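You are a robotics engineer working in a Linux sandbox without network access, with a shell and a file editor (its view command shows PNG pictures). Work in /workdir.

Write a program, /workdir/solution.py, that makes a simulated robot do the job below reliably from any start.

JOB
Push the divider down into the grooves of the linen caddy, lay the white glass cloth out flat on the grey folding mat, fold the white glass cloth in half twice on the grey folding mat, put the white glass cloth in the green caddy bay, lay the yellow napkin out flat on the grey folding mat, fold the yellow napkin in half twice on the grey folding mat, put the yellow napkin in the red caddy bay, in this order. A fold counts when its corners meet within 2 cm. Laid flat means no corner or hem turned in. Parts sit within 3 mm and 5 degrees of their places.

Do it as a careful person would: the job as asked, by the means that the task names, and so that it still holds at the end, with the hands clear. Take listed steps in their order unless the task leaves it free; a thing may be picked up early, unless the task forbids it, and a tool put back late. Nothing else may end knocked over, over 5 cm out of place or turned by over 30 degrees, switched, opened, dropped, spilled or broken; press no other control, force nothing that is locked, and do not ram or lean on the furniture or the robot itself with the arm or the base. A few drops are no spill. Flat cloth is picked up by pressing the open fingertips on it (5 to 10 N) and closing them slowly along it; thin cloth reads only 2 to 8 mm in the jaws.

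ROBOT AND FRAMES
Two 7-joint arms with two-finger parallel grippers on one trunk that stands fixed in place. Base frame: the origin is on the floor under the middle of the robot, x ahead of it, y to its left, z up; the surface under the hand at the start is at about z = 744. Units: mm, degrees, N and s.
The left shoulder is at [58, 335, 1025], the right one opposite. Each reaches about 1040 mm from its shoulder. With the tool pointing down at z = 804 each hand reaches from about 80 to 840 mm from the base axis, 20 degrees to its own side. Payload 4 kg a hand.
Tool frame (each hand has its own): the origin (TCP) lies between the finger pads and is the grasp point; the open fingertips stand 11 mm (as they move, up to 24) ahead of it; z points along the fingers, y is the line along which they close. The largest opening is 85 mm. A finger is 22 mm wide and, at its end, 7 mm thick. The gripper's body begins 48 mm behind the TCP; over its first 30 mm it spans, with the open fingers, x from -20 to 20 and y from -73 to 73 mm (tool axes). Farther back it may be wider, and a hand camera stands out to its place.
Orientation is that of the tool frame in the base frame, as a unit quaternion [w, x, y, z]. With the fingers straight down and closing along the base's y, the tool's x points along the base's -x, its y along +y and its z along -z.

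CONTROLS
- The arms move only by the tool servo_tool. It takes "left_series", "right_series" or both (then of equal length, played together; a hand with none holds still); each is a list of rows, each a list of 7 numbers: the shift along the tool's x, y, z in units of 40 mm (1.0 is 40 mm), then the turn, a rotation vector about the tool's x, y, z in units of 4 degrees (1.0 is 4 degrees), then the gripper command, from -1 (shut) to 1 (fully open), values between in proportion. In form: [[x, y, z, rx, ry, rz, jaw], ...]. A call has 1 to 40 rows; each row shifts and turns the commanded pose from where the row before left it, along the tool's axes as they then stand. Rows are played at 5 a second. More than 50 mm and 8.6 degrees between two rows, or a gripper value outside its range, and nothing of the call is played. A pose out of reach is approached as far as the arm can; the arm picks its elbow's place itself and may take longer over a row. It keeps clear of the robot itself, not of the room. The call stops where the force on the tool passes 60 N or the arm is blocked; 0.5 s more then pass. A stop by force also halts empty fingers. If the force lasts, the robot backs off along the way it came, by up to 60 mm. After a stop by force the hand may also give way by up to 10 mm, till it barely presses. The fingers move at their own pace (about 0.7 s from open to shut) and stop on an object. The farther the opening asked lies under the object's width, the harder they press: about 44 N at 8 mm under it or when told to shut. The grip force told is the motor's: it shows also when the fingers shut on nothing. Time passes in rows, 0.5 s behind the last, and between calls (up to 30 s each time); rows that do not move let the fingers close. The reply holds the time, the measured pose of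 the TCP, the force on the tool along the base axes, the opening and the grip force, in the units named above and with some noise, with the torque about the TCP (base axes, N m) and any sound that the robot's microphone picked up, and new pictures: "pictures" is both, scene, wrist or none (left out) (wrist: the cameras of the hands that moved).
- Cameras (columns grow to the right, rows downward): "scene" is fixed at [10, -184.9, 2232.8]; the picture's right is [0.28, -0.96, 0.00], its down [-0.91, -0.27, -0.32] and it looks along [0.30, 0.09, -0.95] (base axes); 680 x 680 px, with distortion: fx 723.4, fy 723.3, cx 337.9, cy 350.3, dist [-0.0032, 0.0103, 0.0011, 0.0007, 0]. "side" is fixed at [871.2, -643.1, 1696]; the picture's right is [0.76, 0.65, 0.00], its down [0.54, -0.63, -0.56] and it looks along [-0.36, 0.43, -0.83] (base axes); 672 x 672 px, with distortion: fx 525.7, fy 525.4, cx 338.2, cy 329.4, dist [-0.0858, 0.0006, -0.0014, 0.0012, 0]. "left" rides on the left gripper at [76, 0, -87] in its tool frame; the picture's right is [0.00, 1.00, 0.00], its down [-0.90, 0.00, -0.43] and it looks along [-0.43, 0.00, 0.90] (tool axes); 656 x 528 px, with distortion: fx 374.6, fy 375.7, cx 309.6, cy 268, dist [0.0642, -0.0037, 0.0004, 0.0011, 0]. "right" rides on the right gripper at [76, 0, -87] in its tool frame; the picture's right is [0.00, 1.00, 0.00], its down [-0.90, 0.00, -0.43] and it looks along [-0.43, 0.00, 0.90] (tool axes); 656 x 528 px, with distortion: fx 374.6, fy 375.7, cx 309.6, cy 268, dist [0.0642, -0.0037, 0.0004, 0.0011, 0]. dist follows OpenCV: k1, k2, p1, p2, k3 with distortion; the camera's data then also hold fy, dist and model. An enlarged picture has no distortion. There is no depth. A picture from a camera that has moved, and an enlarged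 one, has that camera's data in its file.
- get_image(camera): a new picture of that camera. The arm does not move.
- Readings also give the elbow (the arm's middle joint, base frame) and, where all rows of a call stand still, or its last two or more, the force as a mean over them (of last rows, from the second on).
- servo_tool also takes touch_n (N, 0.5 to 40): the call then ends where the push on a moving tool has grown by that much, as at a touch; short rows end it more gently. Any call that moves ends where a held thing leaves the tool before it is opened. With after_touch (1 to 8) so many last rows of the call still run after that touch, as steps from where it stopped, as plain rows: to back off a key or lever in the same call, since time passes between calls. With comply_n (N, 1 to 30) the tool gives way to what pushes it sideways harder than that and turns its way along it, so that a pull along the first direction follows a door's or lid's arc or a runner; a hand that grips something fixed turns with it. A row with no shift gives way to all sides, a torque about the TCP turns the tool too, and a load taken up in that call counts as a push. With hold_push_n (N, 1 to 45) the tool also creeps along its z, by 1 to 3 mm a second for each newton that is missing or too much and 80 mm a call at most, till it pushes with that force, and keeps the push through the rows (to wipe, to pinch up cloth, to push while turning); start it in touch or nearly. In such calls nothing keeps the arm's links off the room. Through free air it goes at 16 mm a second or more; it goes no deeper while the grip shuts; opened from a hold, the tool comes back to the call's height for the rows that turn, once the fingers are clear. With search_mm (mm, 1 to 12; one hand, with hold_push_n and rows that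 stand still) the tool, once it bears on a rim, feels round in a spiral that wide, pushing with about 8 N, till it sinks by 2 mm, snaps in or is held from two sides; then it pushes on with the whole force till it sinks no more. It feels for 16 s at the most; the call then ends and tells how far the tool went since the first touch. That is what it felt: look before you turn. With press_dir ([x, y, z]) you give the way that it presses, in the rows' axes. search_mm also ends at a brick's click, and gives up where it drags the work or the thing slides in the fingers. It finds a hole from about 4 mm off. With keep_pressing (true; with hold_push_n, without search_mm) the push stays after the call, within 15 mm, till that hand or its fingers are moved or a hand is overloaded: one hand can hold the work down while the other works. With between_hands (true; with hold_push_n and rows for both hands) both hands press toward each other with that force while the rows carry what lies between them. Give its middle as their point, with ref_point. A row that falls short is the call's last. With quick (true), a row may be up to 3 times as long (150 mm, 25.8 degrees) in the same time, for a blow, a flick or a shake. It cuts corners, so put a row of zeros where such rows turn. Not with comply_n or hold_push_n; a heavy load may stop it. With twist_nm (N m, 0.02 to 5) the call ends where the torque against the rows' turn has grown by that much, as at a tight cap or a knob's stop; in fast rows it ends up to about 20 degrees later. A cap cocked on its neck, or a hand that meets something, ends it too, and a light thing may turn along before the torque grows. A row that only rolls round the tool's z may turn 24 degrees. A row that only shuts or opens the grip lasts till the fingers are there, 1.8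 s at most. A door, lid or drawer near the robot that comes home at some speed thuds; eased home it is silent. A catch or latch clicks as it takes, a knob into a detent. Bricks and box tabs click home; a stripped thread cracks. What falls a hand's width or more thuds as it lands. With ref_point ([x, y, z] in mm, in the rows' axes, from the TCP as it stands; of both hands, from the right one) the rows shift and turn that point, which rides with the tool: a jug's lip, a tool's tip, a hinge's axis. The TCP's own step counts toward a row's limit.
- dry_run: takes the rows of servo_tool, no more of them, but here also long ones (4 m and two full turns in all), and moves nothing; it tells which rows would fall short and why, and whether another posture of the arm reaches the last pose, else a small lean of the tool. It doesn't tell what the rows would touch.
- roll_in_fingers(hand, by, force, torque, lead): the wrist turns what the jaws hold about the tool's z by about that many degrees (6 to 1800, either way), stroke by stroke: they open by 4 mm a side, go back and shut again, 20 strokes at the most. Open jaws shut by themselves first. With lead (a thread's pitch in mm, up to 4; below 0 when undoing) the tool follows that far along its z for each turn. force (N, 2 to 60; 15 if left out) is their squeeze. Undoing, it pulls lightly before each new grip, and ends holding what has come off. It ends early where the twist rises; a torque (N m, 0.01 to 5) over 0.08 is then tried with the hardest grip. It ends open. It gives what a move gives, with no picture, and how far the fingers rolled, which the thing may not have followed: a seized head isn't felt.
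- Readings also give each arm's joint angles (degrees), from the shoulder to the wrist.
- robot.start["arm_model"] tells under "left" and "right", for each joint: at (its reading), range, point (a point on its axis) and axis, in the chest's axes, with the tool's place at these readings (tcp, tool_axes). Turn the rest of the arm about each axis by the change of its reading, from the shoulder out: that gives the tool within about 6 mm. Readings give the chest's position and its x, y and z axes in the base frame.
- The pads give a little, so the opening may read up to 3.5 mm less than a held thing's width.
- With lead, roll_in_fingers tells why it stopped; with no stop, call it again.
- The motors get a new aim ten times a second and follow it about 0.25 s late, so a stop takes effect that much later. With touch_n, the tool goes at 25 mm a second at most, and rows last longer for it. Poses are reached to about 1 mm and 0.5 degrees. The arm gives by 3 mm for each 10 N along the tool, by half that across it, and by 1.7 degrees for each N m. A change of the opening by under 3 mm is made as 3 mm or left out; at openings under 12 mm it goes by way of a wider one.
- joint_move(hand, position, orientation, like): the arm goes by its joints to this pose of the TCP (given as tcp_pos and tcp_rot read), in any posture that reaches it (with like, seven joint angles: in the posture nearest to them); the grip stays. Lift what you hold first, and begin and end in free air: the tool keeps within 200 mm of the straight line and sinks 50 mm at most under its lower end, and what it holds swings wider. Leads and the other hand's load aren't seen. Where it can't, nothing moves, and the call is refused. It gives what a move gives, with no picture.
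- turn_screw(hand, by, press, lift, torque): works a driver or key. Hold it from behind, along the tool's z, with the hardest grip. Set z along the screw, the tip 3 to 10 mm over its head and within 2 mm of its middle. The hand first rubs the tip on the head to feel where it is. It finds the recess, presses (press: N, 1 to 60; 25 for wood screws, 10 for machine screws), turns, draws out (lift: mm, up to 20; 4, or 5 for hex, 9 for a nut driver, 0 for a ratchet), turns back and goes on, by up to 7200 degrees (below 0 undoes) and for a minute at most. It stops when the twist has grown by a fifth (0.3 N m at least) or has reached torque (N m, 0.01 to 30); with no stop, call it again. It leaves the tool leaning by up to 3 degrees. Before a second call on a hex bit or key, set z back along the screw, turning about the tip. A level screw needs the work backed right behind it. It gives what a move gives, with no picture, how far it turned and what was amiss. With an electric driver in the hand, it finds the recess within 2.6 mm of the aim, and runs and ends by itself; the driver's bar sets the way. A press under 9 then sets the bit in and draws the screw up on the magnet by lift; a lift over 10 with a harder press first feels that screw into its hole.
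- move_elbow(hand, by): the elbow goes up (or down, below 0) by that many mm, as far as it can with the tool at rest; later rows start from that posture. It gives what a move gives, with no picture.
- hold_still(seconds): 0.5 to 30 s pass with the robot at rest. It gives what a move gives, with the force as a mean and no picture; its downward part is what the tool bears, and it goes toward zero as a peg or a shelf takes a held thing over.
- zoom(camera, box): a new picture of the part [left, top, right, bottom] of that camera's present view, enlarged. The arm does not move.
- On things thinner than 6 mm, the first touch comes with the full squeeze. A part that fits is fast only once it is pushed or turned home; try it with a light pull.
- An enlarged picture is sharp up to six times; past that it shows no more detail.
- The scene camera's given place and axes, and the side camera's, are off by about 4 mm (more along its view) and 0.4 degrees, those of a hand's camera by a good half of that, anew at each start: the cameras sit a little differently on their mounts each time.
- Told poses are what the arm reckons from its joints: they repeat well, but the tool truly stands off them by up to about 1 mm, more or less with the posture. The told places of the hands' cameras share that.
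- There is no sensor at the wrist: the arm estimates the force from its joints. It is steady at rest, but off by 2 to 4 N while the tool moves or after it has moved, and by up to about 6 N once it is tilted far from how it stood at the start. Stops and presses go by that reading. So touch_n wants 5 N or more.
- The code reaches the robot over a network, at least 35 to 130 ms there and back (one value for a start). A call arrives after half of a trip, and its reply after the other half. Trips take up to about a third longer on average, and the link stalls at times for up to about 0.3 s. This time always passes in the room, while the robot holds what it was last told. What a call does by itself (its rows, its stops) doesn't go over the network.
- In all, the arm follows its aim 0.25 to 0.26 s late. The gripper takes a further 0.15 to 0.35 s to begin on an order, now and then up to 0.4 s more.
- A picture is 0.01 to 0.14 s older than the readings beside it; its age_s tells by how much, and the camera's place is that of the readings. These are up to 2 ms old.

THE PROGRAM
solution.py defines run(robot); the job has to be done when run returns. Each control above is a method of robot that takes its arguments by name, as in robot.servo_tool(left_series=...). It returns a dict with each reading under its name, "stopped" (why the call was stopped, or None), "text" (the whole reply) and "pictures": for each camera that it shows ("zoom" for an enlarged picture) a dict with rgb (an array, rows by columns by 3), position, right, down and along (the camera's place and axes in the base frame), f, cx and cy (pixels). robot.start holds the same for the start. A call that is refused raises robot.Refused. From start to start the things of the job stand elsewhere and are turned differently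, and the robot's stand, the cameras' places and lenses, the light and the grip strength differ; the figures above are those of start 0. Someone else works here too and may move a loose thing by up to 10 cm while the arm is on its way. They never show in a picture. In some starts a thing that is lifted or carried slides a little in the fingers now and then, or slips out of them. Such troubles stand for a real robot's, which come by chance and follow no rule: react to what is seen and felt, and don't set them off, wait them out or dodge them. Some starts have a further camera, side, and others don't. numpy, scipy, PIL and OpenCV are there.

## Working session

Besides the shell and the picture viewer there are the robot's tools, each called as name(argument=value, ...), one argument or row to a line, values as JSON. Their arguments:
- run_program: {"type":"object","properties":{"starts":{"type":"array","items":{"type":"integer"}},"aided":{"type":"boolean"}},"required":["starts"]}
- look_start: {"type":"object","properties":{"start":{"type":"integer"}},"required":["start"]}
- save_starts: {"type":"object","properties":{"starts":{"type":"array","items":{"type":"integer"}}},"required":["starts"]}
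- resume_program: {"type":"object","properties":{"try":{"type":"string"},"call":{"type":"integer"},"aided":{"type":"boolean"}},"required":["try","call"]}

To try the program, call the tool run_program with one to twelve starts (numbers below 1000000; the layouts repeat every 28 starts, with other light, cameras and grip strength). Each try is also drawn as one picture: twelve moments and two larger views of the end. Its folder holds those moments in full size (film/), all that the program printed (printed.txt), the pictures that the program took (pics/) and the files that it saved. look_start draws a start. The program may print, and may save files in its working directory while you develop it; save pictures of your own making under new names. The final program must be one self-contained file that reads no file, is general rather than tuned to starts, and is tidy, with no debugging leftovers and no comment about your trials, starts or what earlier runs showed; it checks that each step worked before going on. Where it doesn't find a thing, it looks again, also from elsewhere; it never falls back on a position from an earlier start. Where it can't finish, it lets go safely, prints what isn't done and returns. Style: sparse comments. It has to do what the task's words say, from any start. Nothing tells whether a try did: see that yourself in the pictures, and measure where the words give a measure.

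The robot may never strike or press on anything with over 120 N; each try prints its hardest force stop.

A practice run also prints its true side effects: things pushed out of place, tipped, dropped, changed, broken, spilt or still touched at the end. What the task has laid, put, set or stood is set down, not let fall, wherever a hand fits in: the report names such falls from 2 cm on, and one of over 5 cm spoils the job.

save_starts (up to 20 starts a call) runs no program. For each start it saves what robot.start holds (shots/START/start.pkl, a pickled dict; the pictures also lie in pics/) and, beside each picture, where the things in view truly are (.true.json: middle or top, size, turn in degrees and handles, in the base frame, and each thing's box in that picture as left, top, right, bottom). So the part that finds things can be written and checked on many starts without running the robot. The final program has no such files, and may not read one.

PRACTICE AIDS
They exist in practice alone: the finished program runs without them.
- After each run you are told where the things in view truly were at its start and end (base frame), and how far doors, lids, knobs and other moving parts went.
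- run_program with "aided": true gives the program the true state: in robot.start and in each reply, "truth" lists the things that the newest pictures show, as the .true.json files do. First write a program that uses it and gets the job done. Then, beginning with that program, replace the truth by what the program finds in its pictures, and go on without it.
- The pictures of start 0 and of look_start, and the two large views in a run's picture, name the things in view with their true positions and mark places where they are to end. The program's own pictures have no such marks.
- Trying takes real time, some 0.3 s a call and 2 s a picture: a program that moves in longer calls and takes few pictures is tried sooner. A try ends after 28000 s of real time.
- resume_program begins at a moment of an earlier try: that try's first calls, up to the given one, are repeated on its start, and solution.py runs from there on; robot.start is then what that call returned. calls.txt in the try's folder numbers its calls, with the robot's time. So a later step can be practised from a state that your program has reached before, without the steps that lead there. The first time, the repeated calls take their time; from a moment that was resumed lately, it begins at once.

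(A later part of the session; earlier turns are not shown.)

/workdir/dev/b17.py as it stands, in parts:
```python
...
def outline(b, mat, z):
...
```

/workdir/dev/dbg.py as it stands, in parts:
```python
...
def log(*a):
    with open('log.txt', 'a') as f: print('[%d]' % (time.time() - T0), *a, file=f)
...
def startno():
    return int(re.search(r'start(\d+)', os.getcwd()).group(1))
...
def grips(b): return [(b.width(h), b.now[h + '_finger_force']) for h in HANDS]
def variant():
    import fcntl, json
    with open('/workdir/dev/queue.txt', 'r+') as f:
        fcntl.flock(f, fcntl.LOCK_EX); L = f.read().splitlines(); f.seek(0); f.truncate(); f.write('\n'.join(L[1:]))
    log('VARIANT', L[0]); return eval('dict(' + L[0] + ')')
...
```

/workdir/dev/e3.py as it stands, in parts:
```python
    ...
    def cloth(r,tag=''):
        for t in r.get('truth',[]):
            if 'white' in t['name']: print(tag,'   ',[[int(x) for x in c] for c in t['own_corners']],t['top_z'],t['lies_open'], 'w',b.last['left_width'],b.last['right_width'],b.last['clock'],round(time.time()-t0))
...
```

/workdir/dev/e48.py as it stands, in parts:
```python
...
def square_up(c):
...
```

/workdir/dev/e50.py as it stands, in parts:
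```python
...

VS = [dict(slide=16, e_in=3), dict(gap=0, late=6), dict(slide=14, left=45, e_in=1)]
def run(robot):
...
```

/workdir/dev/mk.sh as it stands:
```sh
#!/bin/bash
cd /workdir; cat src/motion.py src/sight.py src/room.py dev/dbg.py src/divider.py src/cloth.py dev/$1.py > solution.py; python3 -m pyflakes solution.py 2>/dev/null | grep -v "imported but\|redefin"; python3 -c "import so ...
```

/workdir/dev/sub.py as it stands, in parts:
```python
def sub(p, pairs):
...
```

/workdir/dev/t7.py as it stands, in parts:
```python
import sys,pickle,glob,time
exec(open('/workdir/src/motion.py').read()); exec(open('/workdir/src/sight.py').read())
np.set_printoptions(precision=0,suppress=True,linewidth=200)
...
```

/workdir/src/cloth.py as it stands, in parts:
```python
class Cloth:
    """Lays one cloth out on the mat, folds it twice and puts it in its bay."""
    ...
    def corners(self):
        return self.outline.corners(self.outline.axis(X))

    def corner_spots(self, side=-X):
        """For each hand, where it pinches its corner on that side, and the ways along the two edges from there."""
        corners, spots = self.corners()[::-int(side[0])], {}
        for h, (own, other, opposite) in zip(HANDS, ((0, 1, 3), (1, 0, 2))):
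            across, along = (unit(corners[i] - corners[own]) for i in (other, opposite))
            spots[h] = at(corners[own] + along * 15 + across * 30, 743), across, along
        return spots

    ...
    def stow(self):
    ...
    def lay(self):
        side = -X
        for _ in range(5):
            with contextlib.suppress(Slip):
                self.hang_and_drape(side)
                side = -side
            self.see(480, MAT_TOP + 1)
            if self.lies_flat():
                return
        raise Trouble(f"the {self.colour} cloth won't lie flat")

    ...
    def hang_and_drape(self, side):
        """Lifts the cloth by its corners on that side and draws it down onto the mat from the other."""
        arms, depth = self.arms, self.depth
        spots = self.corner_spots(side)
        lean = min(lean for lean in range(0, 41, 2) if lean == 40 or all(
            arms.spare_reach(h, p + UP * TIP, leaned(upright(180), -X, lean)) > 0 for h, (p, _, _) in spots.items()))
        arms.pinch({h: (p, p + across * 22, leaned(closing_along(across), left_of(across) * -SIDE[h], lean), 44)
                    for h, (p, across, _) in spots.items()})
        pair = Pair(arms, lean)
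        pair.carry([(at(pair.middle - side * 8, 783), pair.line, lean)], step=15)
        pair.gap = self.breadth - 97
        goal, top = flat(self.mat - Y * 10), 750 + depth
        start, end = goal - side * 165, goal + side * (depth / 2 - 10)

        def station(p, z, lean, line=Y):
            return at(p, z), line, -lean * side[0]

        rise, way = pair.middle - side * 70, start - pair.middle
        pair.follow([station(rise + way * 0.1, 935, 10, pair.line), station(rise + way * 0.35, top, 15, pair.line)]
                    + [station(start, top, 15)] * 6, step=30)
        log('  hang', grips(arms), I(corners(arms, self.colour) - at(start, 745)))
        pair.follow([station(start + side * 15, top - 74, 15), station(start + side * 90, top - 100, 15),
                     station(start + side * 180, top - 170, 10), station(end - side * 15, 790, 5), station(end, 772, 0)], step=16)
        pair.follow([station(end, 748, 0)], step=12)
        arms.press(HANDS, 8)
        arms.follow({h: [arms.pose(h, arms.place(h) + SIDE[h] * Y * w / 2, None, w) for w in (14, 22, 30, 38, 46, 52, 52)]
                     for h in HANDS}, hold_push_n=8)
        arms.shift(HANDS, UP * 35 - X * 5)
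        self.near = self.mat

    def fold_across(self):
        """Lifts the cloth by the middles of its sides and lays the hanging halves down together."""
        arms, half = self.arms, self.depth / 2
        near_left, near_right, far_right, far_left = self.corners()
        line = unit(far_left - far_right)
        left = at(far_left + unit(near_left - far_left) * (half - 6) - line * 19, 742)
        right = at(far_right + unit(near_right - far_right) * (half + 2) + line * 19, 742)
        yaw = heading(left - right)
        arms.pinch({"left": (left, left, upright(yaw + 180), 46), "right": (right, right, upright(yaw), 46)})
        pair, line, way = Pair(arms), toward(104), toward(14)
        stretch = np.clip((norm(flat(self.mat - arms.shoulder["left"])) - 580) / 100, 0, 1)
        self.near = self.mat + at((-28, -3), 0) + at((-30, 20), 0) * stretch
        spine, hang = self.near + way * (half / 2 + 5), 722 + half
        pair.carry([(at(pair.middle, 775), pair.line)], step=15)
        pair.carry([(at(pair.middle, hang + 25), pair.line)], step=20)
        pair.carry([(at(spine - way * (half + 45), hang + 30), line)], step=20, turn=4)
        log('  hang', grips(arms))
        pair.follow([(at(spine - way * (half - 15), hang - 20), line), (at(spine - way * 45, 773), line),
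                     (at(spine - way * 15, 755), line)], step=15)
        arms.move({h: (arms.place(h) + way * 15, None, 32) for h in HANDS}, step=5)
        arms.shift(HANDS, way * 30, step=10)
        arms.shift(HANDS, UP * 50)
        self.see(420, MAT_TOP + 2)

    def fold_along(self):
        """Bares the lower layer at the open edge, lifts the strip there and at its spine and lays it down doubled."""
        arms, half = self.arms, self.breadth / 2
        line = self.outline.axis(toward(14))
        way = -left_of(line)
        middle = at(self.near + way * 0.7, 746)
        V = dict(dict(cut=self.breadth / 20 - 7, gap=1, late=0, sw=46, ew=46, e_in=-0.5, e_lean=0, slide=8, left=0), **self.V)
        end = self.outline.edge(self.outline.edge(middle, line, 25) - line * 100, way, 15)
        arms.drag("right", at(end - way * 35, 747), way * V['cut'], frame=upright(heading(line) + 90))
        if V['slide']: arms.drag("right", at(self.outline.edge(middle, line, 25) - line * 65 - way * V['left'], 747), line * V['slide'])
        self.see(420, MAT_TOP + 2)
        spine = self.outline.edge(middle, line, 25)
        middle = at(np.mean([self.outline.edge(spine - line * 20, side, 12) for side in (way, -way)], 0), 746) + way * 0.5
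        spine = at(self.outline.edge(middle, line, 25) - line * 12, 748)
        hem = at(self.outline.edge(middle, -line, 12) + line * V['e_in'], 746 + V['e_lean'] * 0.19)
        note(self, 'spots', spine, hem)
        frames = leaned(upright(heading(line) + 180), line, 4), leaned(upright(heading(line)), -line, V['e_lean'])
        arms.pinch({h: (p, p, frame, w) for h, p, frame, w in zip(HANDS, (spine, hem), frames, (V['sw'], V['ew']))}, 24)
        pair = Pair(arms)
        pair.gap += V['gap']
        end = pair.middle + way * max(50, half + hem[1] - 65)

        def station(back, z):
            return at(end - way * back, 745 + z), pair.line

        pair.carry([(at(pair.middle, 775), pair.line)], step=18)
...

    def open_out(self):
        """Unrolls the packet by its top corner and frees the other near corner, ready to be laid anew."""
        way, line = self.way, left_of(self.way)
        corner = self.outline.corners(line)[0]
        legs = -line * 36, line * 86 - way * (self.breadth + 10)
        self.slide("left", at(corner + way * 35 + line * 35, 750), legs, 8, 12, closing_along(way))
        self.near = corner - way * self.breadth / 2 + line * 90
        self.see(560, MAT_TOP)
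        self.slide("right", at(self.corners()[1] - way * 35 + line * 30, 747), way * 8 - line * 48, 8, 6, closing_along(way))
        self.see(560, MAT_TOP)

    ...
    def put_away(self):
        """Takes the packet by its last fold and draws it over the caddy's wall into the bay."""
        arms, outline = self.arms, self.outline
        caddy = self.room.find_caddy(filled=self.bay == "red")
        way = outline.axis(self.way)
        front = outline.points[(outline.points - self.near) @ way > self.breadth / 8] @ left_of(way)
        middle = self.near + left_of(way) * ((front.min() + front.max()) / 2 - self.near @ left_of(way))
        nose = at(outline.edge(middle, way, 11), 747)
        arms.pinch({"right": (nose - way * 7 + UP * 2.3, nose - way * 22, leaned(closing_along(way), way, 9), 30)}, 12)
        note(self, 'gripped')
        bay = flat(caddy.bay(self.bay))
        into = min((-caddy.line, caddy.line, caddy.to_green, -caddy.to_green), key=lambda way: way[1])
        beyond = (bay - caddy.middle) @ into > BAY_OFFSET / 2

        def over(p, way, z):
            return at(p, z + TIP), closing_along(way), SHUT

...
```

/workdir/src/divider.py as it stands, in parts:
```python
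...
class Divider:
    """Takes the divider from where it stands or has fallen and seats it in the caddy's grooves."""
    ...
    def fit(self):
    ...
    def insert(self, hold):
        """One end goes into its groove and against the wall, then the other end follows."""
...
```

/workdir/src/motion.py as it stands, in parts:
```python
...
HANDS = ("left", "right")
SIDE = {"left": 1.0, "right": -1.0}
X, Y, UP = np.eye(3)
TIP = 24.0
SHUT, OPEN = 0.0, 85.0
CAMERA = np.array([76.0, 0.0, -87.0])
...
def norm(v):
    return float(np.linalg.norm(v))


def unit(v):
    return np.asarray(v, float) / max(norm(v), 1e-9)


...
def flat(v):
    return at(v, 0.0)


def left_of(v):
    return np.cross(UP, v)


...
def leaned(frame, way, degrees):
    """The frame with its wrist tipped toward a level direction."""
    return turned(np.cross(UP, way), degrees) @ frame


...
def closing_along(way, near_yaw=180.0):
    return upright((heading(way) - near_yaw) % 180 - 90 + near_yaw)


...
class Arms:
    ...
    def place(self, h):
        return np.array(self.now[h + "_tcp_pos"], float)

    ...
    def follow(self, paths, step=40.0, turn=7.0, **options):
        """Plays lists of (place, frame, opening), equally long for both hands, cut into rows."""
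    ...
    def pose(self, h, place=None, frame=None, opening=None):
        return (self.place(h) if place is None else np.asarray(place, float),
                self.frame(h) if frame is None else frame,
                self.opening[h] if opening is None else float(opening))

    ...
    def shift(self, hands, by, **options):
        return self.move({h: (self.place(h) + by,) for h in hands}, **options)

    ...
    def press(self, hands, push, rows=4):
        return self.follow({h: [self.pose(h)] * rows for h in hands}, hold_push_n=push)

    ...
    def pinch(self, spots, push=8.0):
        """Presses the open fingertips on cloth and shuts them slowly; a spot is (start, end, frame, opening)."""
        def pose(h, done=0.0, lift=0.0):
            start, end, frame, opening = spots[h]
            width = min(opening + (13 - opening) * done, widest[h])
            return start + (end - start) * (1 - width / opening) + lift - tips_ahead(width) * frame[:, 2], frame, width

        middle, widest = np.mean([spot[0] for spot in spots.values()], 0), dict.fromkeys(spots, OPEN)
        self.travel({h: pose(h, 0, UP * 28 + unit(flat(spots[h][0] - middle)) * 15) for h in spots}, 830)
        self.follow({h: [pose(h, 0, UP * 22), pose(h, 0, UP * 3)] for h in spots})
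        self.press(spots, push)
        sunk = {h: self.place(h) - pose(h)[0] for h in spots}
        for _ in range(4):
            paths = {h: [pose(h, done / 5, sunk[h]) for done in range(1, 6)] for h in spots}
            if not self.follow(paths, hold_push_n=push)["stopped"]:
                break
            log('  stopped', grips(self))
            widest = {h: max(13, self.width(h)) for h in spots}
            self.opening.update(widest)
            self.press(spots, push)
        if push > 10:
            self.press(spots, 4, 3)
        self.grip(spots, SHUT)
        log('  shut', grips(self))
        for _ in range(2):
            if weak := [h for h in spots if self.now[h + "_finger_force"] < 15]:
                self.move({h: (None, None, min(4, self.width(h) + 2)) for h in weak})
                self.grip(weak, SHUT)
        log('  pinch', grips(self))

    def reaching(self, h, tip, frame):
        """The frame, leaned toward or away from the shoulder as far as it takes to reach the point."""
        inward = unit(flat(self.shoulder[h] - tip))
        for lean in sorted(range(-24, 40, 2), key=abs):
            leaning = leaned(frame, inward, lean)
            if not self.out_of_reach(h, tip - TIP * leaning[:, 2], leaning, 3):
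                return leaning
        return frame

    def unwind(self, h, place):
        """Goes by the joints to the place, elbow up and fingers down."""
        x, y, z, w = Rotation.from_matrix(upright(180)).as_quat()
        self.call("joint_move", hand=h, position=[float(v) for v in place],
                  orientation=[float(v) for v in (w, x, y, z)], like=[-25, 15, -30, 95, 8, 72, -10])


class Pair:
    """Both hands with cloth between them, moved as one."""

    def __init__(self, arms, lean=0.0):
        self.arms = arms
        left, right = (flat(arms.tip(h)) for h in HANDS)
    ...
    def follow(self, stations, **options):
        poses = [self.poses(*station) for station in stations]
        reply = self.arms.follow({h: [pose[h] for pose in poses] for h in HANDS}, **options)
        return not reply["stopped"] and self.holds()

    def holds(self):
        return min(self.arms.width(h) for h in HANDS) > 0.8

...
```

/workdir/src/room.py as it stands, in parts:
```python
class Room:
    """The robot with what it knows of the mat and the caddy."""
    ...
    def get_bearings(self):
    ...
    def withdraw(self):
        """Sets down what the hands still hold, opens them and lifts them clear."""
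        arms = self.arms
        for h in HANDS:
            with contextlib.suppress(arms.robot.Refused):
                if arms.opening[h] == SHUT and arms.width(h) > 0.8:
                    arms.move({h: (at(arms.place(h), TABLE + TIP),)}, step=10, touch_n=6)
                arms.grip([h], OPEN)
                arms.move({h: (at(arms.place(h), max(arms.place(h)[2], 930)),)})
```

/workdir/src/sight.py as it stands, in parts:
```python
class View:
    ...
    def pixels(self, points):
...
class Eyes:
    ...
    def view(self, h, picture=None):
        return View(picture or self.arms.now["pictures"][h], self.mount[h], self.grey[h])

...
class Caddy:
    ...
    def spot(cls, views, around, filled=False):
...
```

```bash
cd /workdir && cat dev/sub.py && cat > /tmp/ed.py <<'EOF'
import sys; sys.path.insert(0,'/workdir/dev')
from sub import sub
sub('/workdir/src/motion.py',[
('''        log('  pinch', grips(self))
''','''        log('  pinch', grips(self))

    def take(self, spots, push=8.0, thickest=OPEN):
        """Pinches; a hand that gets a bunch tries again, one that gets nothing tries farther in."""
        middle = np.mean([spot[1] for spot in spots.values()], 0)
        for tries_left in (2, 1, 0):
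            self.pinch(spots, push)
            shifts = {h: unit(flat(middle - spots[h][0])) * 4 * (self.width(h) < EMPTY)
                      for h in spots if not EMPTY <= self.width(h) < thickest}
            if not shifts or not tries_left:
                return
            spots = {h: (spots[h][0] + by, spots[h][1] + by, *spots[h][2:]) for h, by in shifts.items()}
            log('  RETAKE', list(spots))
            self.spread(spots, 46)

    def spread(self, hands, opening, outward=0.0):
        """Opens the fingers while they press, which smooths the pinched cloth out again."""
        self.press(hands, 8)
        widths = *range(14, opening, 8), opening, opening
        self.follow({h: [self.pose(h, self.place(h) + SIDE[h] * Y * w * outward, None, w) for w in widths]
                     for h in hands}, hold_push_n=8)
        self.shift(hands, UP * 35)
'''),
('SHUT, OPEN = 0.0, 85.0','SHUT, EMPTY, OPEN = 0.0, 0.8, 85.0'),
('for h in HANDS) > 0.8','for h in HANDS) >= EMPTY'),
])
sub('/workdir/src/room.py',[('arms.width(h) > 0.8','arms.width(h) >= EMPTY')])
sub('/workdir/src/cloth.py',[
('''    def corner_spots(self, side=-X):''','''    def corner_spots(self, side=-X, inset=0.0):'''),
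('along * 15 + across * 30, 743)','along * (15 + inset / 2) + across * (30 + inset), 743)'),
('for _ in range(5):\n            with contextlib','for _ in range(6):\n            with contextlib'),
('''        spots = self.corner_spots(side)
''','''        doubled = self.outline.area < 0.7 * depth * self.breadth and norm(flat(self.near - self.mat)) < 200
        spots = self.corner_spots(side, 15 * doubled)
'''),
('''        arms.pinch({h: (p, p + across * 22, leaned(closing_along(across), left_of(across) * -SIDE[h], lean), 44)
                    for h''','''        arms.take({h: (p, p + across * 22, leaned(closing_along(across), left_of(across) * -SIDE[h], lean), 44)
                   for h'''),
('pair.gap = self.breadth - 97','pair.gap = self.breadth - 97 - 30 * doubled'),
('''        arms.press(HANDS, 8)
        arms.follow({h: [arms.pose(h, arms.place(h) + SIDE[h] * Y * w / 2, None, w) for w in (14, 22, 30, 38, 46, 52, 52)]
                     for h in HANDS}, hold_push_n=8)
        arms.shift(HANDS, UP * 35 - X * 5)
''','''        arms.spread(HANDS, 52, 0.5)
'''),
('(half - 6) - line','(half - 6 + self.V.get("shift", 0)) - line'),
('(half + 2) + line','(half + 2 + self.V.get("shift", 0)) + line'),
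('arms.pinch({"left": (left, left','arms.take({"left": (left, left'),
('gap=1, late=0','gap=0, late=6'),
("arms.pinch({h: (p, p, frame, w) for h, p, frame, w in zip(HANDS, (spine, hem), frames, (V['sw'], V['ew']))}, 24)",
 "arms.take({h: (p, p, frame, w) for h, p, frame, w in zip(HANDS, (spine, hem), frames, (V['sw'], V['ew']))}, 24, 2.9)"),
('arms.pinch({"right": (nose','arms.take({"right": (nose'),
('''    def open_out(self):''','''    def square_up(self):
        """Whether the corners meet: one that stands out widens the outline at the free end or along the hems."""
        s, t = (self.outline.points @ np.c_[self.way, left_of(self.way)]).T
        length = np.ptp(s[t < t.min() + 50]) - self.breadth / 2
        width = np.ptp(t[s < s.min() + 50]) - self.depth / 2
        log('judge', round(length, 1), round(width, 1), round(self.outline.area * 4 / self.depth / self.breadth, 3))
        return True

    def open_out(self):'''),
])
EOF
python3 /tmp/ed.py && cat > dev/e51.py <<'EOF'

def shots(c, tag):
    import pickle
    b = c.arms; v = c.eyes.view('right'); px = v.pixels(c.near); r = 150
    zr = b.robot.zoom(camera='right', box=[int(max(0, px[0] - r)), int(max(0, px[1] - r * .8)), int(min(655, px[0] + r)), int(min(527, px[1] + r * .8))])
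    pickle.dump(dict(C=corners(b, c.colour), way=c.way, colour=c.colour, near=c.near, picture=dict(v.picture), zoom=dict(zr['pictures']['zoom']), mount=c.eyes.mount['right'], grey=v.grey), open('close_%s_%s%d.pkl' % (c.colour, tag, b.now['clock']), 'wb'))
_sq = Cloth.square_up
def sq(c):
    shots(c, 'fold'); return _sq(c)
Cloth.square_up = sq
STARTS = [1, 3, 4, 6, 14, 18, 12, 16, 17, 19, 20, 21]
VS = [dict(late=6), dict(late=10), dict(late=6, shift=3, slide=3), dict(late=10, shift=2, slide=5)]
def run(robot):
    room = Room(robot); room.get_bearings(); n = STARTS.index(startno() % 28)
    try:
        if n < 6: Divider(room).fit()
    except (Trouble, robot.Refused) as t: log('TROUBLE', repr(t)); room.withdraw()
    for k, args in enumerate((('white', 280, 360, 'green'), ('yellow', 302, 299, 'red'))):
        c = Cloth(room, *args); c.V = VS[(n + k) % 4]; log('VARIANT', c.colour, c.V)
        try: c.stow()
        except (Trouble, robot.Refused) as t: log('TROUBLE', repr(t)); room.withdraw()
    room.withdraw()
EOF
dev/mk.sh e51
```

```text
def sub(p, pairs):
    s=open(p).read()
    for a,b in pairs:
        if isinstance(a,tuple):
            i=s.index(a[0]); j=s.index(a[1],i) if a[1] else len(s); s=s[:i]+b+s[j:]
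        else:
            assert a in s,a; s=s.replace(a,b)
    open(p,'w').write(s)
```

run_program(
  starts=[1,3,4,6,14,18,12,16,17,19,20,21],
  aided=true,
)

```text
start 1: the program ran to its end; ended at 545 s after 232 calls; force stops 0; side effects: none; picture: runs/057_start1/film.png
truly, at the start (base frame, mm): linen caddy middle [565.0, -583.0, 761.0], turned -84.0 degrees; divider middle [782.0, -137.0, 781.0], turned -112.0 degrees; white glass cloth middle [470.0, 184.0, 741.0], its own corners [[320.0, 367.0, 740.0], [331.0, 6.0, 741.0], [611.0, 7.0, 748.0], [599.0, 368.0, 741.0]], 100% lying open; grey folding mat top [535.0, -195.0, 744.0], turned -90.0 degrees; green caddy bay top [465.0, -593.0, 747.0], turned -84.0 degrees; yellow napkin middle [682.0, 192.0, 740.0], its own corners [[537.0, 360.0, 741.0], [515.0, 58.0, 741.0], [818.0, 31.0, 741.0], [839.0, 333.0, 742.0]], 100% lying open; red caddy bay top [664.0, -573.0, 747.0], turned -84.0 degrees; slotted rest middle [782.0, -137.0, 752.0], turned -112.0 degrees
truly, at the end (base frame, mm): linen caddy middle [565.0, -582.0, 761.0], turned -84.0 degrees; divider middle [565.0, -582.0, 781.0], turned -84.0 degrees; white glass cloth middle [461.0, -598.0, 752.0], its own corners [[365.0, -540.0, 760.0], [405.0, -522.0, 748.0], [386.0, -524.0, 748.0], [373.0, -527.0, 748.0]], 28% lying open; grey folding mat top [535.0, -195.0, 744.0], turned -90.0 degrees; green caddy bay top [465.0, -592.0, 747.0], turned -84.0 degrees; yellow napkin middle [650.0, -562.0, 751.0], its own corners [[566.0, -545.0, 776.0], [563.0, -511.0, 748.0], [563.0, -510.0, 749.0], [563.0, -507.0, 750.0]], 28% lying open; red caddy bay top [664.0, -573.0, 747.0], turned -84.0 degrees; leaflet middle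 [905.0, -487.0, 873.0], turned -88.0 degrees

start 3: the program ran to its end; ended at 569 s after 233 calls; force stops 0; side effects: none; picture: runs/057_start3/film.png
truly, at the start (base frame, mm): linen caddy middle [620.0, -468.0, 761.0], turned 78.0 degrees; divider middle [817.0, -36.0, 781.0], turned -87.0 degrees; white glass cloth middle [540.0, 294.0, 741.0], its own corners [[382.0, 471.0, 741.0], [408.0, 111.0, 747.0], [688.0, 123.0, 746.0], [662.0, 483.0, 741.0]], 100% lying open; grey folding mat top [585.0, -95.0, 744.0], turned -90.0 degrees; green caddy bay top [718.0, -489.0, 747.0], turned 78.0 degrees; yellow napkin middle [787.0, 273.0, 741.0], its own corners [[588.0, 372.0, 741.0], [686.0, 86.0, 746.0], [975.0, 178.0, 741.0], [877.0, 464.0, 742.0]], 100% lying open; red caddy bay top [522.0, -448.0, 747.0], turned 78.0 degrees
truly, at the end (base frame, mm): linen caddy middle [622.0, -466.0, 761.0], turned 78.0 degrees; divider middle [622.0, -465.0, 781.0], turned -102.0 degrees; white glass cloth middle [720.0, -489.0, 752.0], its own corners [[674.0, -393.0, 753.0], [688.0, -402.0, 748.0], [649.0, -413.0, 748.0], [666.0, -384.0, 748.0]], 29% lying open; grey folding mat top [585.0, -95.0, 744.0], turned -90.0 degrees; green caddy bay top [720.0, -486.0, 747.0], turned 78.0 degrees; yellow napkin middle [530.0, -446.0, 751.0], its own corners [[469.0, -366.0, 749.0], [499.0, -369.0, 747.0], [457.0, -377.0, 748.0], [468.0, -345.0, 748.0]], 30% lying open; red caddy bay top [524.0, -446.0, 747.0], turned 78.0 degrees

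start 4: the program ran to its end; ended at 507 s after 209 calls; force stops 0; side effects: none; picture: runs/057_start4/film.png
truly, at the start (base frame, mm): linen caddy middle [644.0, -452.0, 761.0], turned -87.0 degrees; divider middle [837.0, -29.0, 781.0], turned -100.0 degrees; white glass cloth middle [539.0, 287.0, 741.0], its own corners [[446.0, 505.0, 741.0], [357.0, 156.0, 733.0], [624.0, 77.0, 745.0], [715.0, 426.0, 742.0]], 100% lying open; grey folding mat top [585.0, -95.0, 744.0], turned -90.0 degrees; green caddy bay top [544.0, -457.0, 747.0], turned -87.0 degrees; yellow napkin middle [798.0, 272.0, 740.0], its own corners [[678.0, 458.0, 741.0], [616.0, 162.0, 741.0], [912.0, 94.0, 741.0], [973.0, 390.0, 742.0]], 100% lying open; red caddy bay top [744.0, -447.0, 747.0], turned -87.0 degrees
truly, at the end (base frame, mm): linen caddy middle [644.0, -451.0, 761.0], turned -87.0 degrees; divider middle [644.0, -451.0, 781.0], turned -87.0 degrees; white glass cloth middle [547.0, -459.0, 751.0], its own corners [[472.0, -377.0, 751.0], [482.0, -380.0, 748.0], [482.0, -378.0, 749.0], [484.0, -371.0, 751.0]], 27% lying open; grey folding mat top [585.0, -95.0, 744.0], turned -90.0 degrees; green caddy bay top [544.0, -456.0, 747.0], turned -87.0 degrees; yellow napkin middle [744.0, -459.0, 751.0], its own corners [[660.0, -405.0, 750.0], [690.0, -404.0, 747.0], [653.0, -403.0, 748.0], [654.0, -388.0, 748.0]], 29% lying open; red caddy bay top [744.0, -446.0, 747.0], turned -87.0 degrees; leaflet middle [964.0, -370.0, 873.0], turned -90.0 degrees

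start 6: the program ran to its end; ended at 886 s after 360 calls; force stops 0; side effects: none; picture: runs/057_start6/film.png
truly, at the start (base frame, mm): linen caddy middle [518.0, -532.0, 761.0], turned -173.0 degrees; divider middle [746.0, -59.0, 781.0], turned -74.0 degrees; white glass cloth middle [455.0, 252.0, 742.0], its own corners [[302.0, 433.0, 741.0], [318.0, 72.0, 745.0], [599.0, 76.0, 746.0], [582.0, 437.0, 742.0]], 100% lying open; grey folding mat top [485.0, -95.0, 744.0], turned -90.0 degrees; green caddy bay top [506.0, -433.0, 747.0], turned -173.0 degrees; yellow napkin middle [701.0, 295.0, 740.0], its own corners [[557.0, 464.0, 741.0], [533.0, 163.0, 741.0], [835.0, 133.0, 741.0], [859.0, 435.0, 742.0]], 100% lying open; red caddy bay top [530.0, -631.0, 747.0], turned -173.0 degrees; leaflet middle [790.0, -409.0, 873.0], turned -87.0 degrees
truly, at the end (base frame, mm): linen caddy middle [530.0, -550.0, 761.0], turned -173.0 degrees; divider middle [531.0, -549.0, 781.0], turned -173.0 degrees; white glass cloth middle [524.0, -454.0, 751.0], its own corners [[458.0, -376.0, 754.0], [465.0, -380.0, 748.0], [428.0, -389.0, 749.0], [454.0, -369.0, 751.0]], 29% lying open; grey folding mat top [485.0, -95.0, 744.0], turned -90.0 degrees; green caddy bay top [518.0, -450.0, 747.0], turned -173.0 degrees; yellow napkin middle [560.0, -624.0, 757.0], its own corners [[444.0, -582.0, 749.0], [450.0, -583.0, 748.0], [644.0, -528.0, 804.0], [622.0, -534.0, 802.0]], 33% lying open; red caddy bay top [541.0, -649.0, 747.0], turned -173.0 degrees; leaflet middle [790.0, -409.0, 873.0], turned -87.0 degrees

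start 14: the program ran to its end; ended at 599 s after 251 calls; force stops 0; side effects: none; picture: runs/057_start14/film.png
truly, at the start (base frame, mm): linen caddy middle [601.0, -518.0, 761.0], turned -89.0 degrees; divider middle [796.0, -82.0, 781.0], turned -90.0 degrees; white glass cloth middle [525.0, 227.0, 741.0], its own corners [[379.0, 413.0, 741.0], [382.0, 52.0, 741.0], [662.0, 46.0, 746.0], [659.0, 407.0, 742.0]], 100% lying open; grey folding mat top [585.0, -145.0, 744.0], turned -90.0 degrees; green caddy bay top [501.0, -521.0, 747.0], turned -89.0 degrees; yellow napkin middle [767.0, 269.0, 740.0], its own corners [[592.0, 405.0, 741.0], [630.0, 105.0, 741.0], [932.0, 138.0, 741.0], [893.0, 438.0, 742.0]], 100% lying open; red caddy bay top [701.0, -516.0, 747.0], turned -89.0 degrees; slotted rest middle [796.0, -82.0, 752.0], turned -90.0 degrees
truly, at the end (base frame, mm): linen caddy middle [603.0, -517.0, 761.0], turned -89.0 degrees; divider middle [603.0, -516.0, 781.0], turned -89.0 degrees; white glass cloth middle [507.0, -519.0, 752.0], its own corners [[433.0, -437.0, 752.0], [441.0, -439.0, 748.0], [442.0, -436.0, 749.0], [449.0, -431.0, 751.0]], 26% lying open; grey folding mat top [585.0, -145.0, 744.0], turned -90.0 degrees; green caddy bay top [503.0, -519.0, 747.0], turned -89.0 degrees; yellow napkin middle [708.0, -525.0, 751.0], its own corners [[627.0, -447.0, 748.0], [642.0, -469.0, 748.0], [634.0, -469.0, 749.0], [642.0, -444.0, 748.0]], 27% lying open; red caddy bay top [703.0, -515.0, 747.0], turned -89.0 degrees; leaflet middle [926.0, -496.0, 873.0], turned -88.0 degrees

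start 18: the program ran to its end; ended at 636 s after 262 calls; force stops 0; side effects: none; picture: runs/057_start18/film.png
truly, at the start (base frame, mm): linen caddy middle [624.0, -434.0, 761.0], turned -173.0 degrees; divider middle [817.0, 83.0, 781.0], turned -85.0 degrees; white glass cloth middle [531.0, 399.0, 741.0], its own corners [[443.0, 619.0, 741.0], [355.0, 273.0, 716.0], [611.0, 186.0, 746.0], [710.0, 534.0, 741.0]], 100% lying open; grey folding mat top [585.0, 5.0, 744.0], turned -90.0 degrees; green caddy bay top [613.0, -335.0, 747.0], turned -173.0 degrees; yellow napkin middle [797.0, 333.0, 741.0], its own corners [[679.0, 521.0, 741.0], [613.0, 225.0, 742.0], [908.0, 153.0, 741.0], [974.0, 448.0, 742.0]], 100% lying open; red caddy bay top [635.0, -533.0, 747.0], turned -173.0 degrees; slotted rest middle [817.0, 83.0, 752.0], turned -85.0 degrees
truly, at the end (base frame, mm): linen caddy middle [626.0, -446.0, 761.0], turned -173.0 degrees; divider middle [627.0, -445.0, 781.0], turned -173.0 degrees; white glass cloth middle [624.0, -337.0, 753.0], its own corners [[564.0, -267.0, 760.0], [548.0, -282.0, 748.0], [547.0, -259.0, 766.0], [563.0, -258.0, 773.0]], 28% lying open; grey folding mat top [585.0, 5.0, 744.0], turned -90.0 degrees; green caddy bay top [615.0, -346.0, 747.0], turned -173.0 degrees; yellow napkin middle [656.0, -542.0, 751.0], its own corners [[591.0, -460.0, 752.0], [598.0, -493.0, 747.0], [576.0, -475.0, 748.0], [596.0, -453.0, 761.0]], 29% lying open; red caddy bay top [638.0, -545.0, 747.0], turned -173.0 degrees; leaflet middle [919.0, -381.0, 873.0], turned -86.0 degrees

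start 12: the program ran to its end; ended at 560 s after 229 calls; force stops 1, the hardest at 60 N; side effects: none; picture: runs/057_start12/film.png
truly, at the start (base frame, mm): linen caddy middle [592.0, -418.0, 761.0], turned -91.0 degrees; divider middle [741.0, -45.0, 781.0], turned -90.0 degrees; white glass cloth middle [478.0, 343.0, 741.0], its own corners [[307.0, 504.0, 732.0], [364.0, 149.0, 745.0], [642.0, 185.0, 743.0], [582.0, 542.0, 741.0]], 100% lying open; grey folding mat top [535.0, -45.0, 744.0], turned -90.0 degrees; green caddy bay top [492.0, -417.0, 747.0], turned -91.0 degrees; yellow napkin middle [744.0, 315.0, 741.0], its own corners [[668.0, 523.0, 741.0], [542.0, 248.0, 741.0], [815.0, 116.0, 741.0], [941.0, 391.0, 742.0]], 100% lying open; red caddy bay top [692.0, -419.0, 747.0], turned -91.0 degrees; slotted rest middle [741.0, -45.0, 752.0], turned -90.0 degrees
truly, at the end (base frame, mm): linen caddy middle [592.0, -418.0, 761.0], turned -91.0 degrees; divider middle [741.0, -45.0, 781.0], turned -90.0 degrees; white glass cloth middle [497.0, -405.0, 753.0], its own corners [[440.0, -346.0, 756.0], [468.0, -313.0, 748.0], [423.0, -313.0, 750.0], [422.0, -315.0, 753.0]], 31% lying open; grey folding mat top [535.0, -45.0, 744.0], turned -90.0 degrees; green caddy bay top [492.0, -417.0, 747.0], turned -91.0 degrees; yellow napkin middle [694.0, -422.0, 751.0], its own corners [[611.0, -363.0, 750.0], [639.0, -360.0, 748.0], [606.0, -376.0, 748.0], [613.0, -338.0, 748.0]], 30% lying open; red caddy bay top [692.0, -419.0, 747.0], turned -91.0 degrees; leaflet middle [912.0, -310.0, 873.0], turned -91.0 degrees; slotted rest middle [741.0, -45.0, 752.0], turned -90.0 degrees

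start 16: the program ran to its end; ended at 437 s after 177 calls; force stops 0; side effects: none; picture: runs/057_start16/film.png
truly, at the start (base frame, mm): linen caddy middle [524.0, -381.0, 761.0], turned -95.0 degrees; divider middle [694.0, -80.0, 781.0], turned -91.0 degrees; white glass cloth middle [455.0, 419.0, 741.0], its own corners [[321.0, 614.0, 741.0], [301.0, 254.0, 741.0], [580.0, 229.0, 743.0], [600.0, 590.0, 741.0]], 100% lying open; grey folding mat top [485.0, 5.0, 744.0], turned -90.0 degrees; green caddy bay top [425.0, -372.0, 747.0], turned -95.0 degrees; yellow napkin middle [679.0, 360.0, 741.0], its own corners [[569.0, 553.0, 741.0], [491.0, 261.0, 741.0], [782.0, 176.0, 741.0], [861.0, 468.0, 742.0]], 100% lying open; red caddy bay top [624.0, -391.0, 747.0], turned -95.0 degrees; slotted rest middle [694.0, -80.0, 752.0], turned -91.0 degrees; leaflet middle [864.0, -266.0, 873.0], turned -90.0 degrees
truly, at the end (base frame, mm): linen caddy middle [524.0, -381.0, 761.0], turned -95.0 degrees; divider middle [694.0, -80.0, 781.0], turned -91.0 degrees; white glass cloth middle [427.0, -371.0, 751.0], its own corners [[361.0, -279.0, 753.0], [371.0, -286.0, 748.0], [372.0, -283.0, 749.0], [367.0, -278.0, 750.0]], 28% lying open; grey folding mat top [485.0, 5.0, 744.0], turned -90.0 degrees; green caddy bay top [425.0, -372.0, 747.0], turned -95.0 degrees; yellow napkin middle [625.0, -393.0, 751.0], its own corners [[549.0, -325.0, 752.0], [573.0, -323.0, 748.0], [555.0, -316.0, 748.0], [542.0, -315.0, 747.0]], 28% lying open; red caddy bay top [624.0, -391.0, 747.0], turned -95.0 degrees; leaflet middle [864.0, -266.0, 873.0], turned -90.0 degrees; slotted rest middle [694.0, -80.0, 752.0], turned -91.0 degrees

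start 17: the program ran to its end; ended at 517 s after 219 calls; force stops 0; side effects: none; picture: runs/057_start17/film.png
truly, at the start (base frame, mm): linen caddy middle [628.0, -486.0, 761.0], turned -94.0 degrees; divider middle [805.0, -118.0, 781.0], turned -93.0 degrees; white glass cloth middle [517.0, 288.0, 741.0], its own corners [[377.0, 479.0, 741.0], [368.0, 118.0, 738.0], [648.0, 103.0, 748.0], [657.0, 464.0, 741.0]], 100% lying open; grey folding mat top [585.0, -95.0, 744.0], turned -90.0 degrees; green caddy bay top [528.0, -479.0, 747.0], turned -94.0 degrees; yellow napkin middle [790.0, 289.0, 740.0], its own corners [[708.0, 495.0, 741.0], [590.0, 216.0, 741.0], [867.0, 93.0, 741.0], [985.0, 371.0, 742.0]], 100% lying open; red caddy bay top [728.0, -493.0, 747.0], turned -94.0 degrees; slotted rest middle [805.0, -118.0, 752.0], turned -93.0 degrees
truly, at the end (base frame, mm): linen caddy middle [628.0, -486.0, 761.0], turned -94.0 degrees; divider middle [805.0, -118.0, 781.0], turned -93.0 degrees; white glass cloth middle [522.0, -467.0, 752.0], its own corners [[438.0, -413.0, 750.0], [455.0, -381.0, 748.0], [456.0, -376.0, 751.0], [472.0, -375.0, 754.0]], 29% lying open; grey folding mat top [585.0, -95.0, 744.0], turned -90.0 degrees; green caddy bay top [528.0, -479.0, 747.0], turned -94.0 degrees; yellow napkin middle [727.0, -500.0, 750.0], its own corners [[645.0, -429.0, 747.0], [669.0, -426.0, 748.0], [672.0, -424.0, 748.0], [650.0, -423.0, 748.0]], 29% lying open; red caddy bay top [728.0, -493.0, 747.0], turned -94.0 degrees; leaflet middle [964.0, -370.0, 873.0], turned -90.0 degrees

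start 19: the program ran to its end; ended at 531 s after 211 calls; force stops 0; side effects: none; picture: runs/057_start19/film.png
truly, at the start (base frame, mm): linen caddy middle [573.0, -439.0, 761.0], turned -93.0 degrees; divider middle [757.0, 10.0, 781.0], turned -94.0 degrees; white glass cloth middle [486.0, 327.0, 741.0], its own corners [[359.0, 527.0, 741.0], [326.0, 168.0, 740.0], [604.0, 133.0, 746.0], [637.0, 493.0, 742.0]], 100% lying open; grey folding mat top [535.0, -45.0, 744.0], turned -90.0 degrees; green caddy bay top [473.0, -434.0, 747.0], turned -93.0 degrees; yellow napkin middle [740.0, 369.0, 740.0], its own corners [[613.0, 551.0, 741.0], [561.0, 253.0, 741.0], [859.0, 195.0, 741.0], [911.0, 493.0, 742.0]], 100% lying open; red caddy bay top [673.0, -443.0, 747.0], turned -93.0 degrees; slotted rest middle [757.0, 10.0, 752.0], turned -94.0 degrees
truly, at the end (base frame, mm): linen caddy middle [573.0, -439.0, 761.0], turned -93.0 degrees; divider middle [757.0, 10.0, 781.0], turned -94.0 degrees; white glass cloth middle [468.0, -434.0, 752.0], its own corners [[391.0, -354.0, 750.0], [418.0, -351.0, 748.0], [401.0, -350.0, 748.0], [399.0, -349.0, 749.0]], 26% lying open; grey folding mat top [535.0, -45.0, 744.0], turned -90.0 degrees; green caddy bay top [473.0, -434.0, 747.0], turned -93.0 degrees; yellow napkin middle [683.0, -447.0, 752.0], its own corners [[609.0, -378.0, 750.0], [638.0, -379.0, 747.0], [606.0, -375.0, 748.0], [608.0, -363.0, 748.0]], 28% lying open; red caddy bay top [673.0, -443.0, 747.0], turned -93.0 degrees; leaflet middle [909.0, -306.0, 873.0], turned -91.0 degrees

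start 20: the program ran to its end; ended at 476 s after 201 calls; force stops 0; side effects: none; picture: runs/057_start20/film.png
truly, at the start (base frame, mm): linen caddy middle [579.0, -516.0, 761.0], turned -94.0 degrees; divider middle [764.0, -185.0, 781.0], turned -90.0 degrees; white glass cloth middle [497.0, 225.0, 741.0], its own corners [[374.0, 427.0, 741.0], [334.0, 68.0, 742.0], [612.0, 29.0, 745.0], [650.0, 388.0, 741.0]], 100% lying open; grey folding mat top [535.0, -145.0, 744.0], turned -90.0 degrees; green caddy bay top [479.0, -508.0, 747.0], turned -94.0 degrees; yellow napkin middle [760.0, 210.0, 741.0], its own corners [[562.0, 311.0, 741.0], [657.0, 24.0, 745.0], [947.0, 113.0, 741.0], [852.0, 400.0, 742.0]], 100% lying open; red caddy bay top [679.0, -524.0, 747.0], turned -94.0 degrees; slotted rest middle [764.0, -185.0, 752.0], turned -90.0 degrees
truly, at the end (base frame, mm): linen caddy middle [579.0, -516.0, 761.0], turned -94.0 degrees; divider middle [764.0, -185.0, 781.0], turned -90.0 degrees; white glass cloth middle [480.0, -510.0, 752.0], its own corners [[412.0, -436.0, 751.0], [419.0, -412.0, 748.0], [419.0, -417.0, 751.0], [441.0, -422.0, 752.0]], 28% lying open; grey folding mat top [535.0, -145.0, 744.0], turned -90.0 degrees; green caddy bay top [479.0, -508.0, 747.0], turned -94.0 degrees; yellow napkin middle [681.0, -525.0, 751.0], its own corners [[600.0, -447.0, 748.0], [622.0, -450.0, 748.0], [627.0, -448.0, 748.0], [614.0, -445.0, 748.0]], 27% lying open; red caddy bay top [679.0, -524.0, 747.0], turned -94.0 degrees; leaflet middle [913.0, -415.0, 873.0], turned -91.0 degrees; slotted rest middle [764.0, -185.0, 752.0], turned -90.0 degrees

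start 21: the program ran to its end; ended at 530 s after 220 calls; force stops 0; side effects: none; picture: runs/057_start21/film.png
truly, at the start (base frame, mm): linen caddy middle [595.0, -411.0, 761.0], turned -89.0 degrees; divider middle [765.0, 37.0, 781.0], turned -94.0 degrees; white glass cloth middle [468.0, 374.0, 740.0], its own corners [[304.0, 528.0, 712.0], [362.0, 175.0, 741.0], [638.0, 223.0, 742.0], [564.0, 577.0, 741.0]], 100% lying open; grey folding mat top [535.0, -45.0, 744.0], turned -90.0 degrees; green caddy bay top [495.0, -413.0, 747.0], turned -89.0 degrees; yellow napkin middle [734.0, 304.0, 741.0], its own corners [[641.0, 505.0, 741.0], [538.0, 221.0, 741.0], [821.0, 112.0, 741.0], [924.0, 396.0, 742.0]], 100% lying open; red caddy bay top [695.0, -410.0, 747.0], turned -89.0 degrees; slotted rest middle [765.0, 37.0, 752.0], turned -94.0 degrees
truly, at the end (base frame, mm): linen caddy middle [595.0, -411.0, 761.0], turned -89.0 degrees; divider middle [765.0, 37.0, 781.0], turned -94.0 degrees; white glass cloth middle [497.0, -414.0, 751.0], its own corners [[422.0, -333.0, 752.0], [432.0, -336.0, 748.0], [431.0, -333.0, 750.0], [429.0, -328.0, 751.0]], 26% lying open; grey folding mat top [535.0, -45.0, 744.0], turned -90.0 degrees; green caddy bay top [495.0, -413.0, 747.0], turned -89.0 degrees; yellow napkin middle [711.0, -411.0, 752.0], its own corners [[647.0, -326.0, 755.0], [667.0, -358.0, 747.0], [635.0, -340.0, 748.0], [649.0, -314.0, 748.0]], 30% lying open; red caddy bay top [695.0, -410.0, 747.0], turned -89.0 degrees; leaflet middle [914.0, -320.0, 873.0], turned -90.0 degrees
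```

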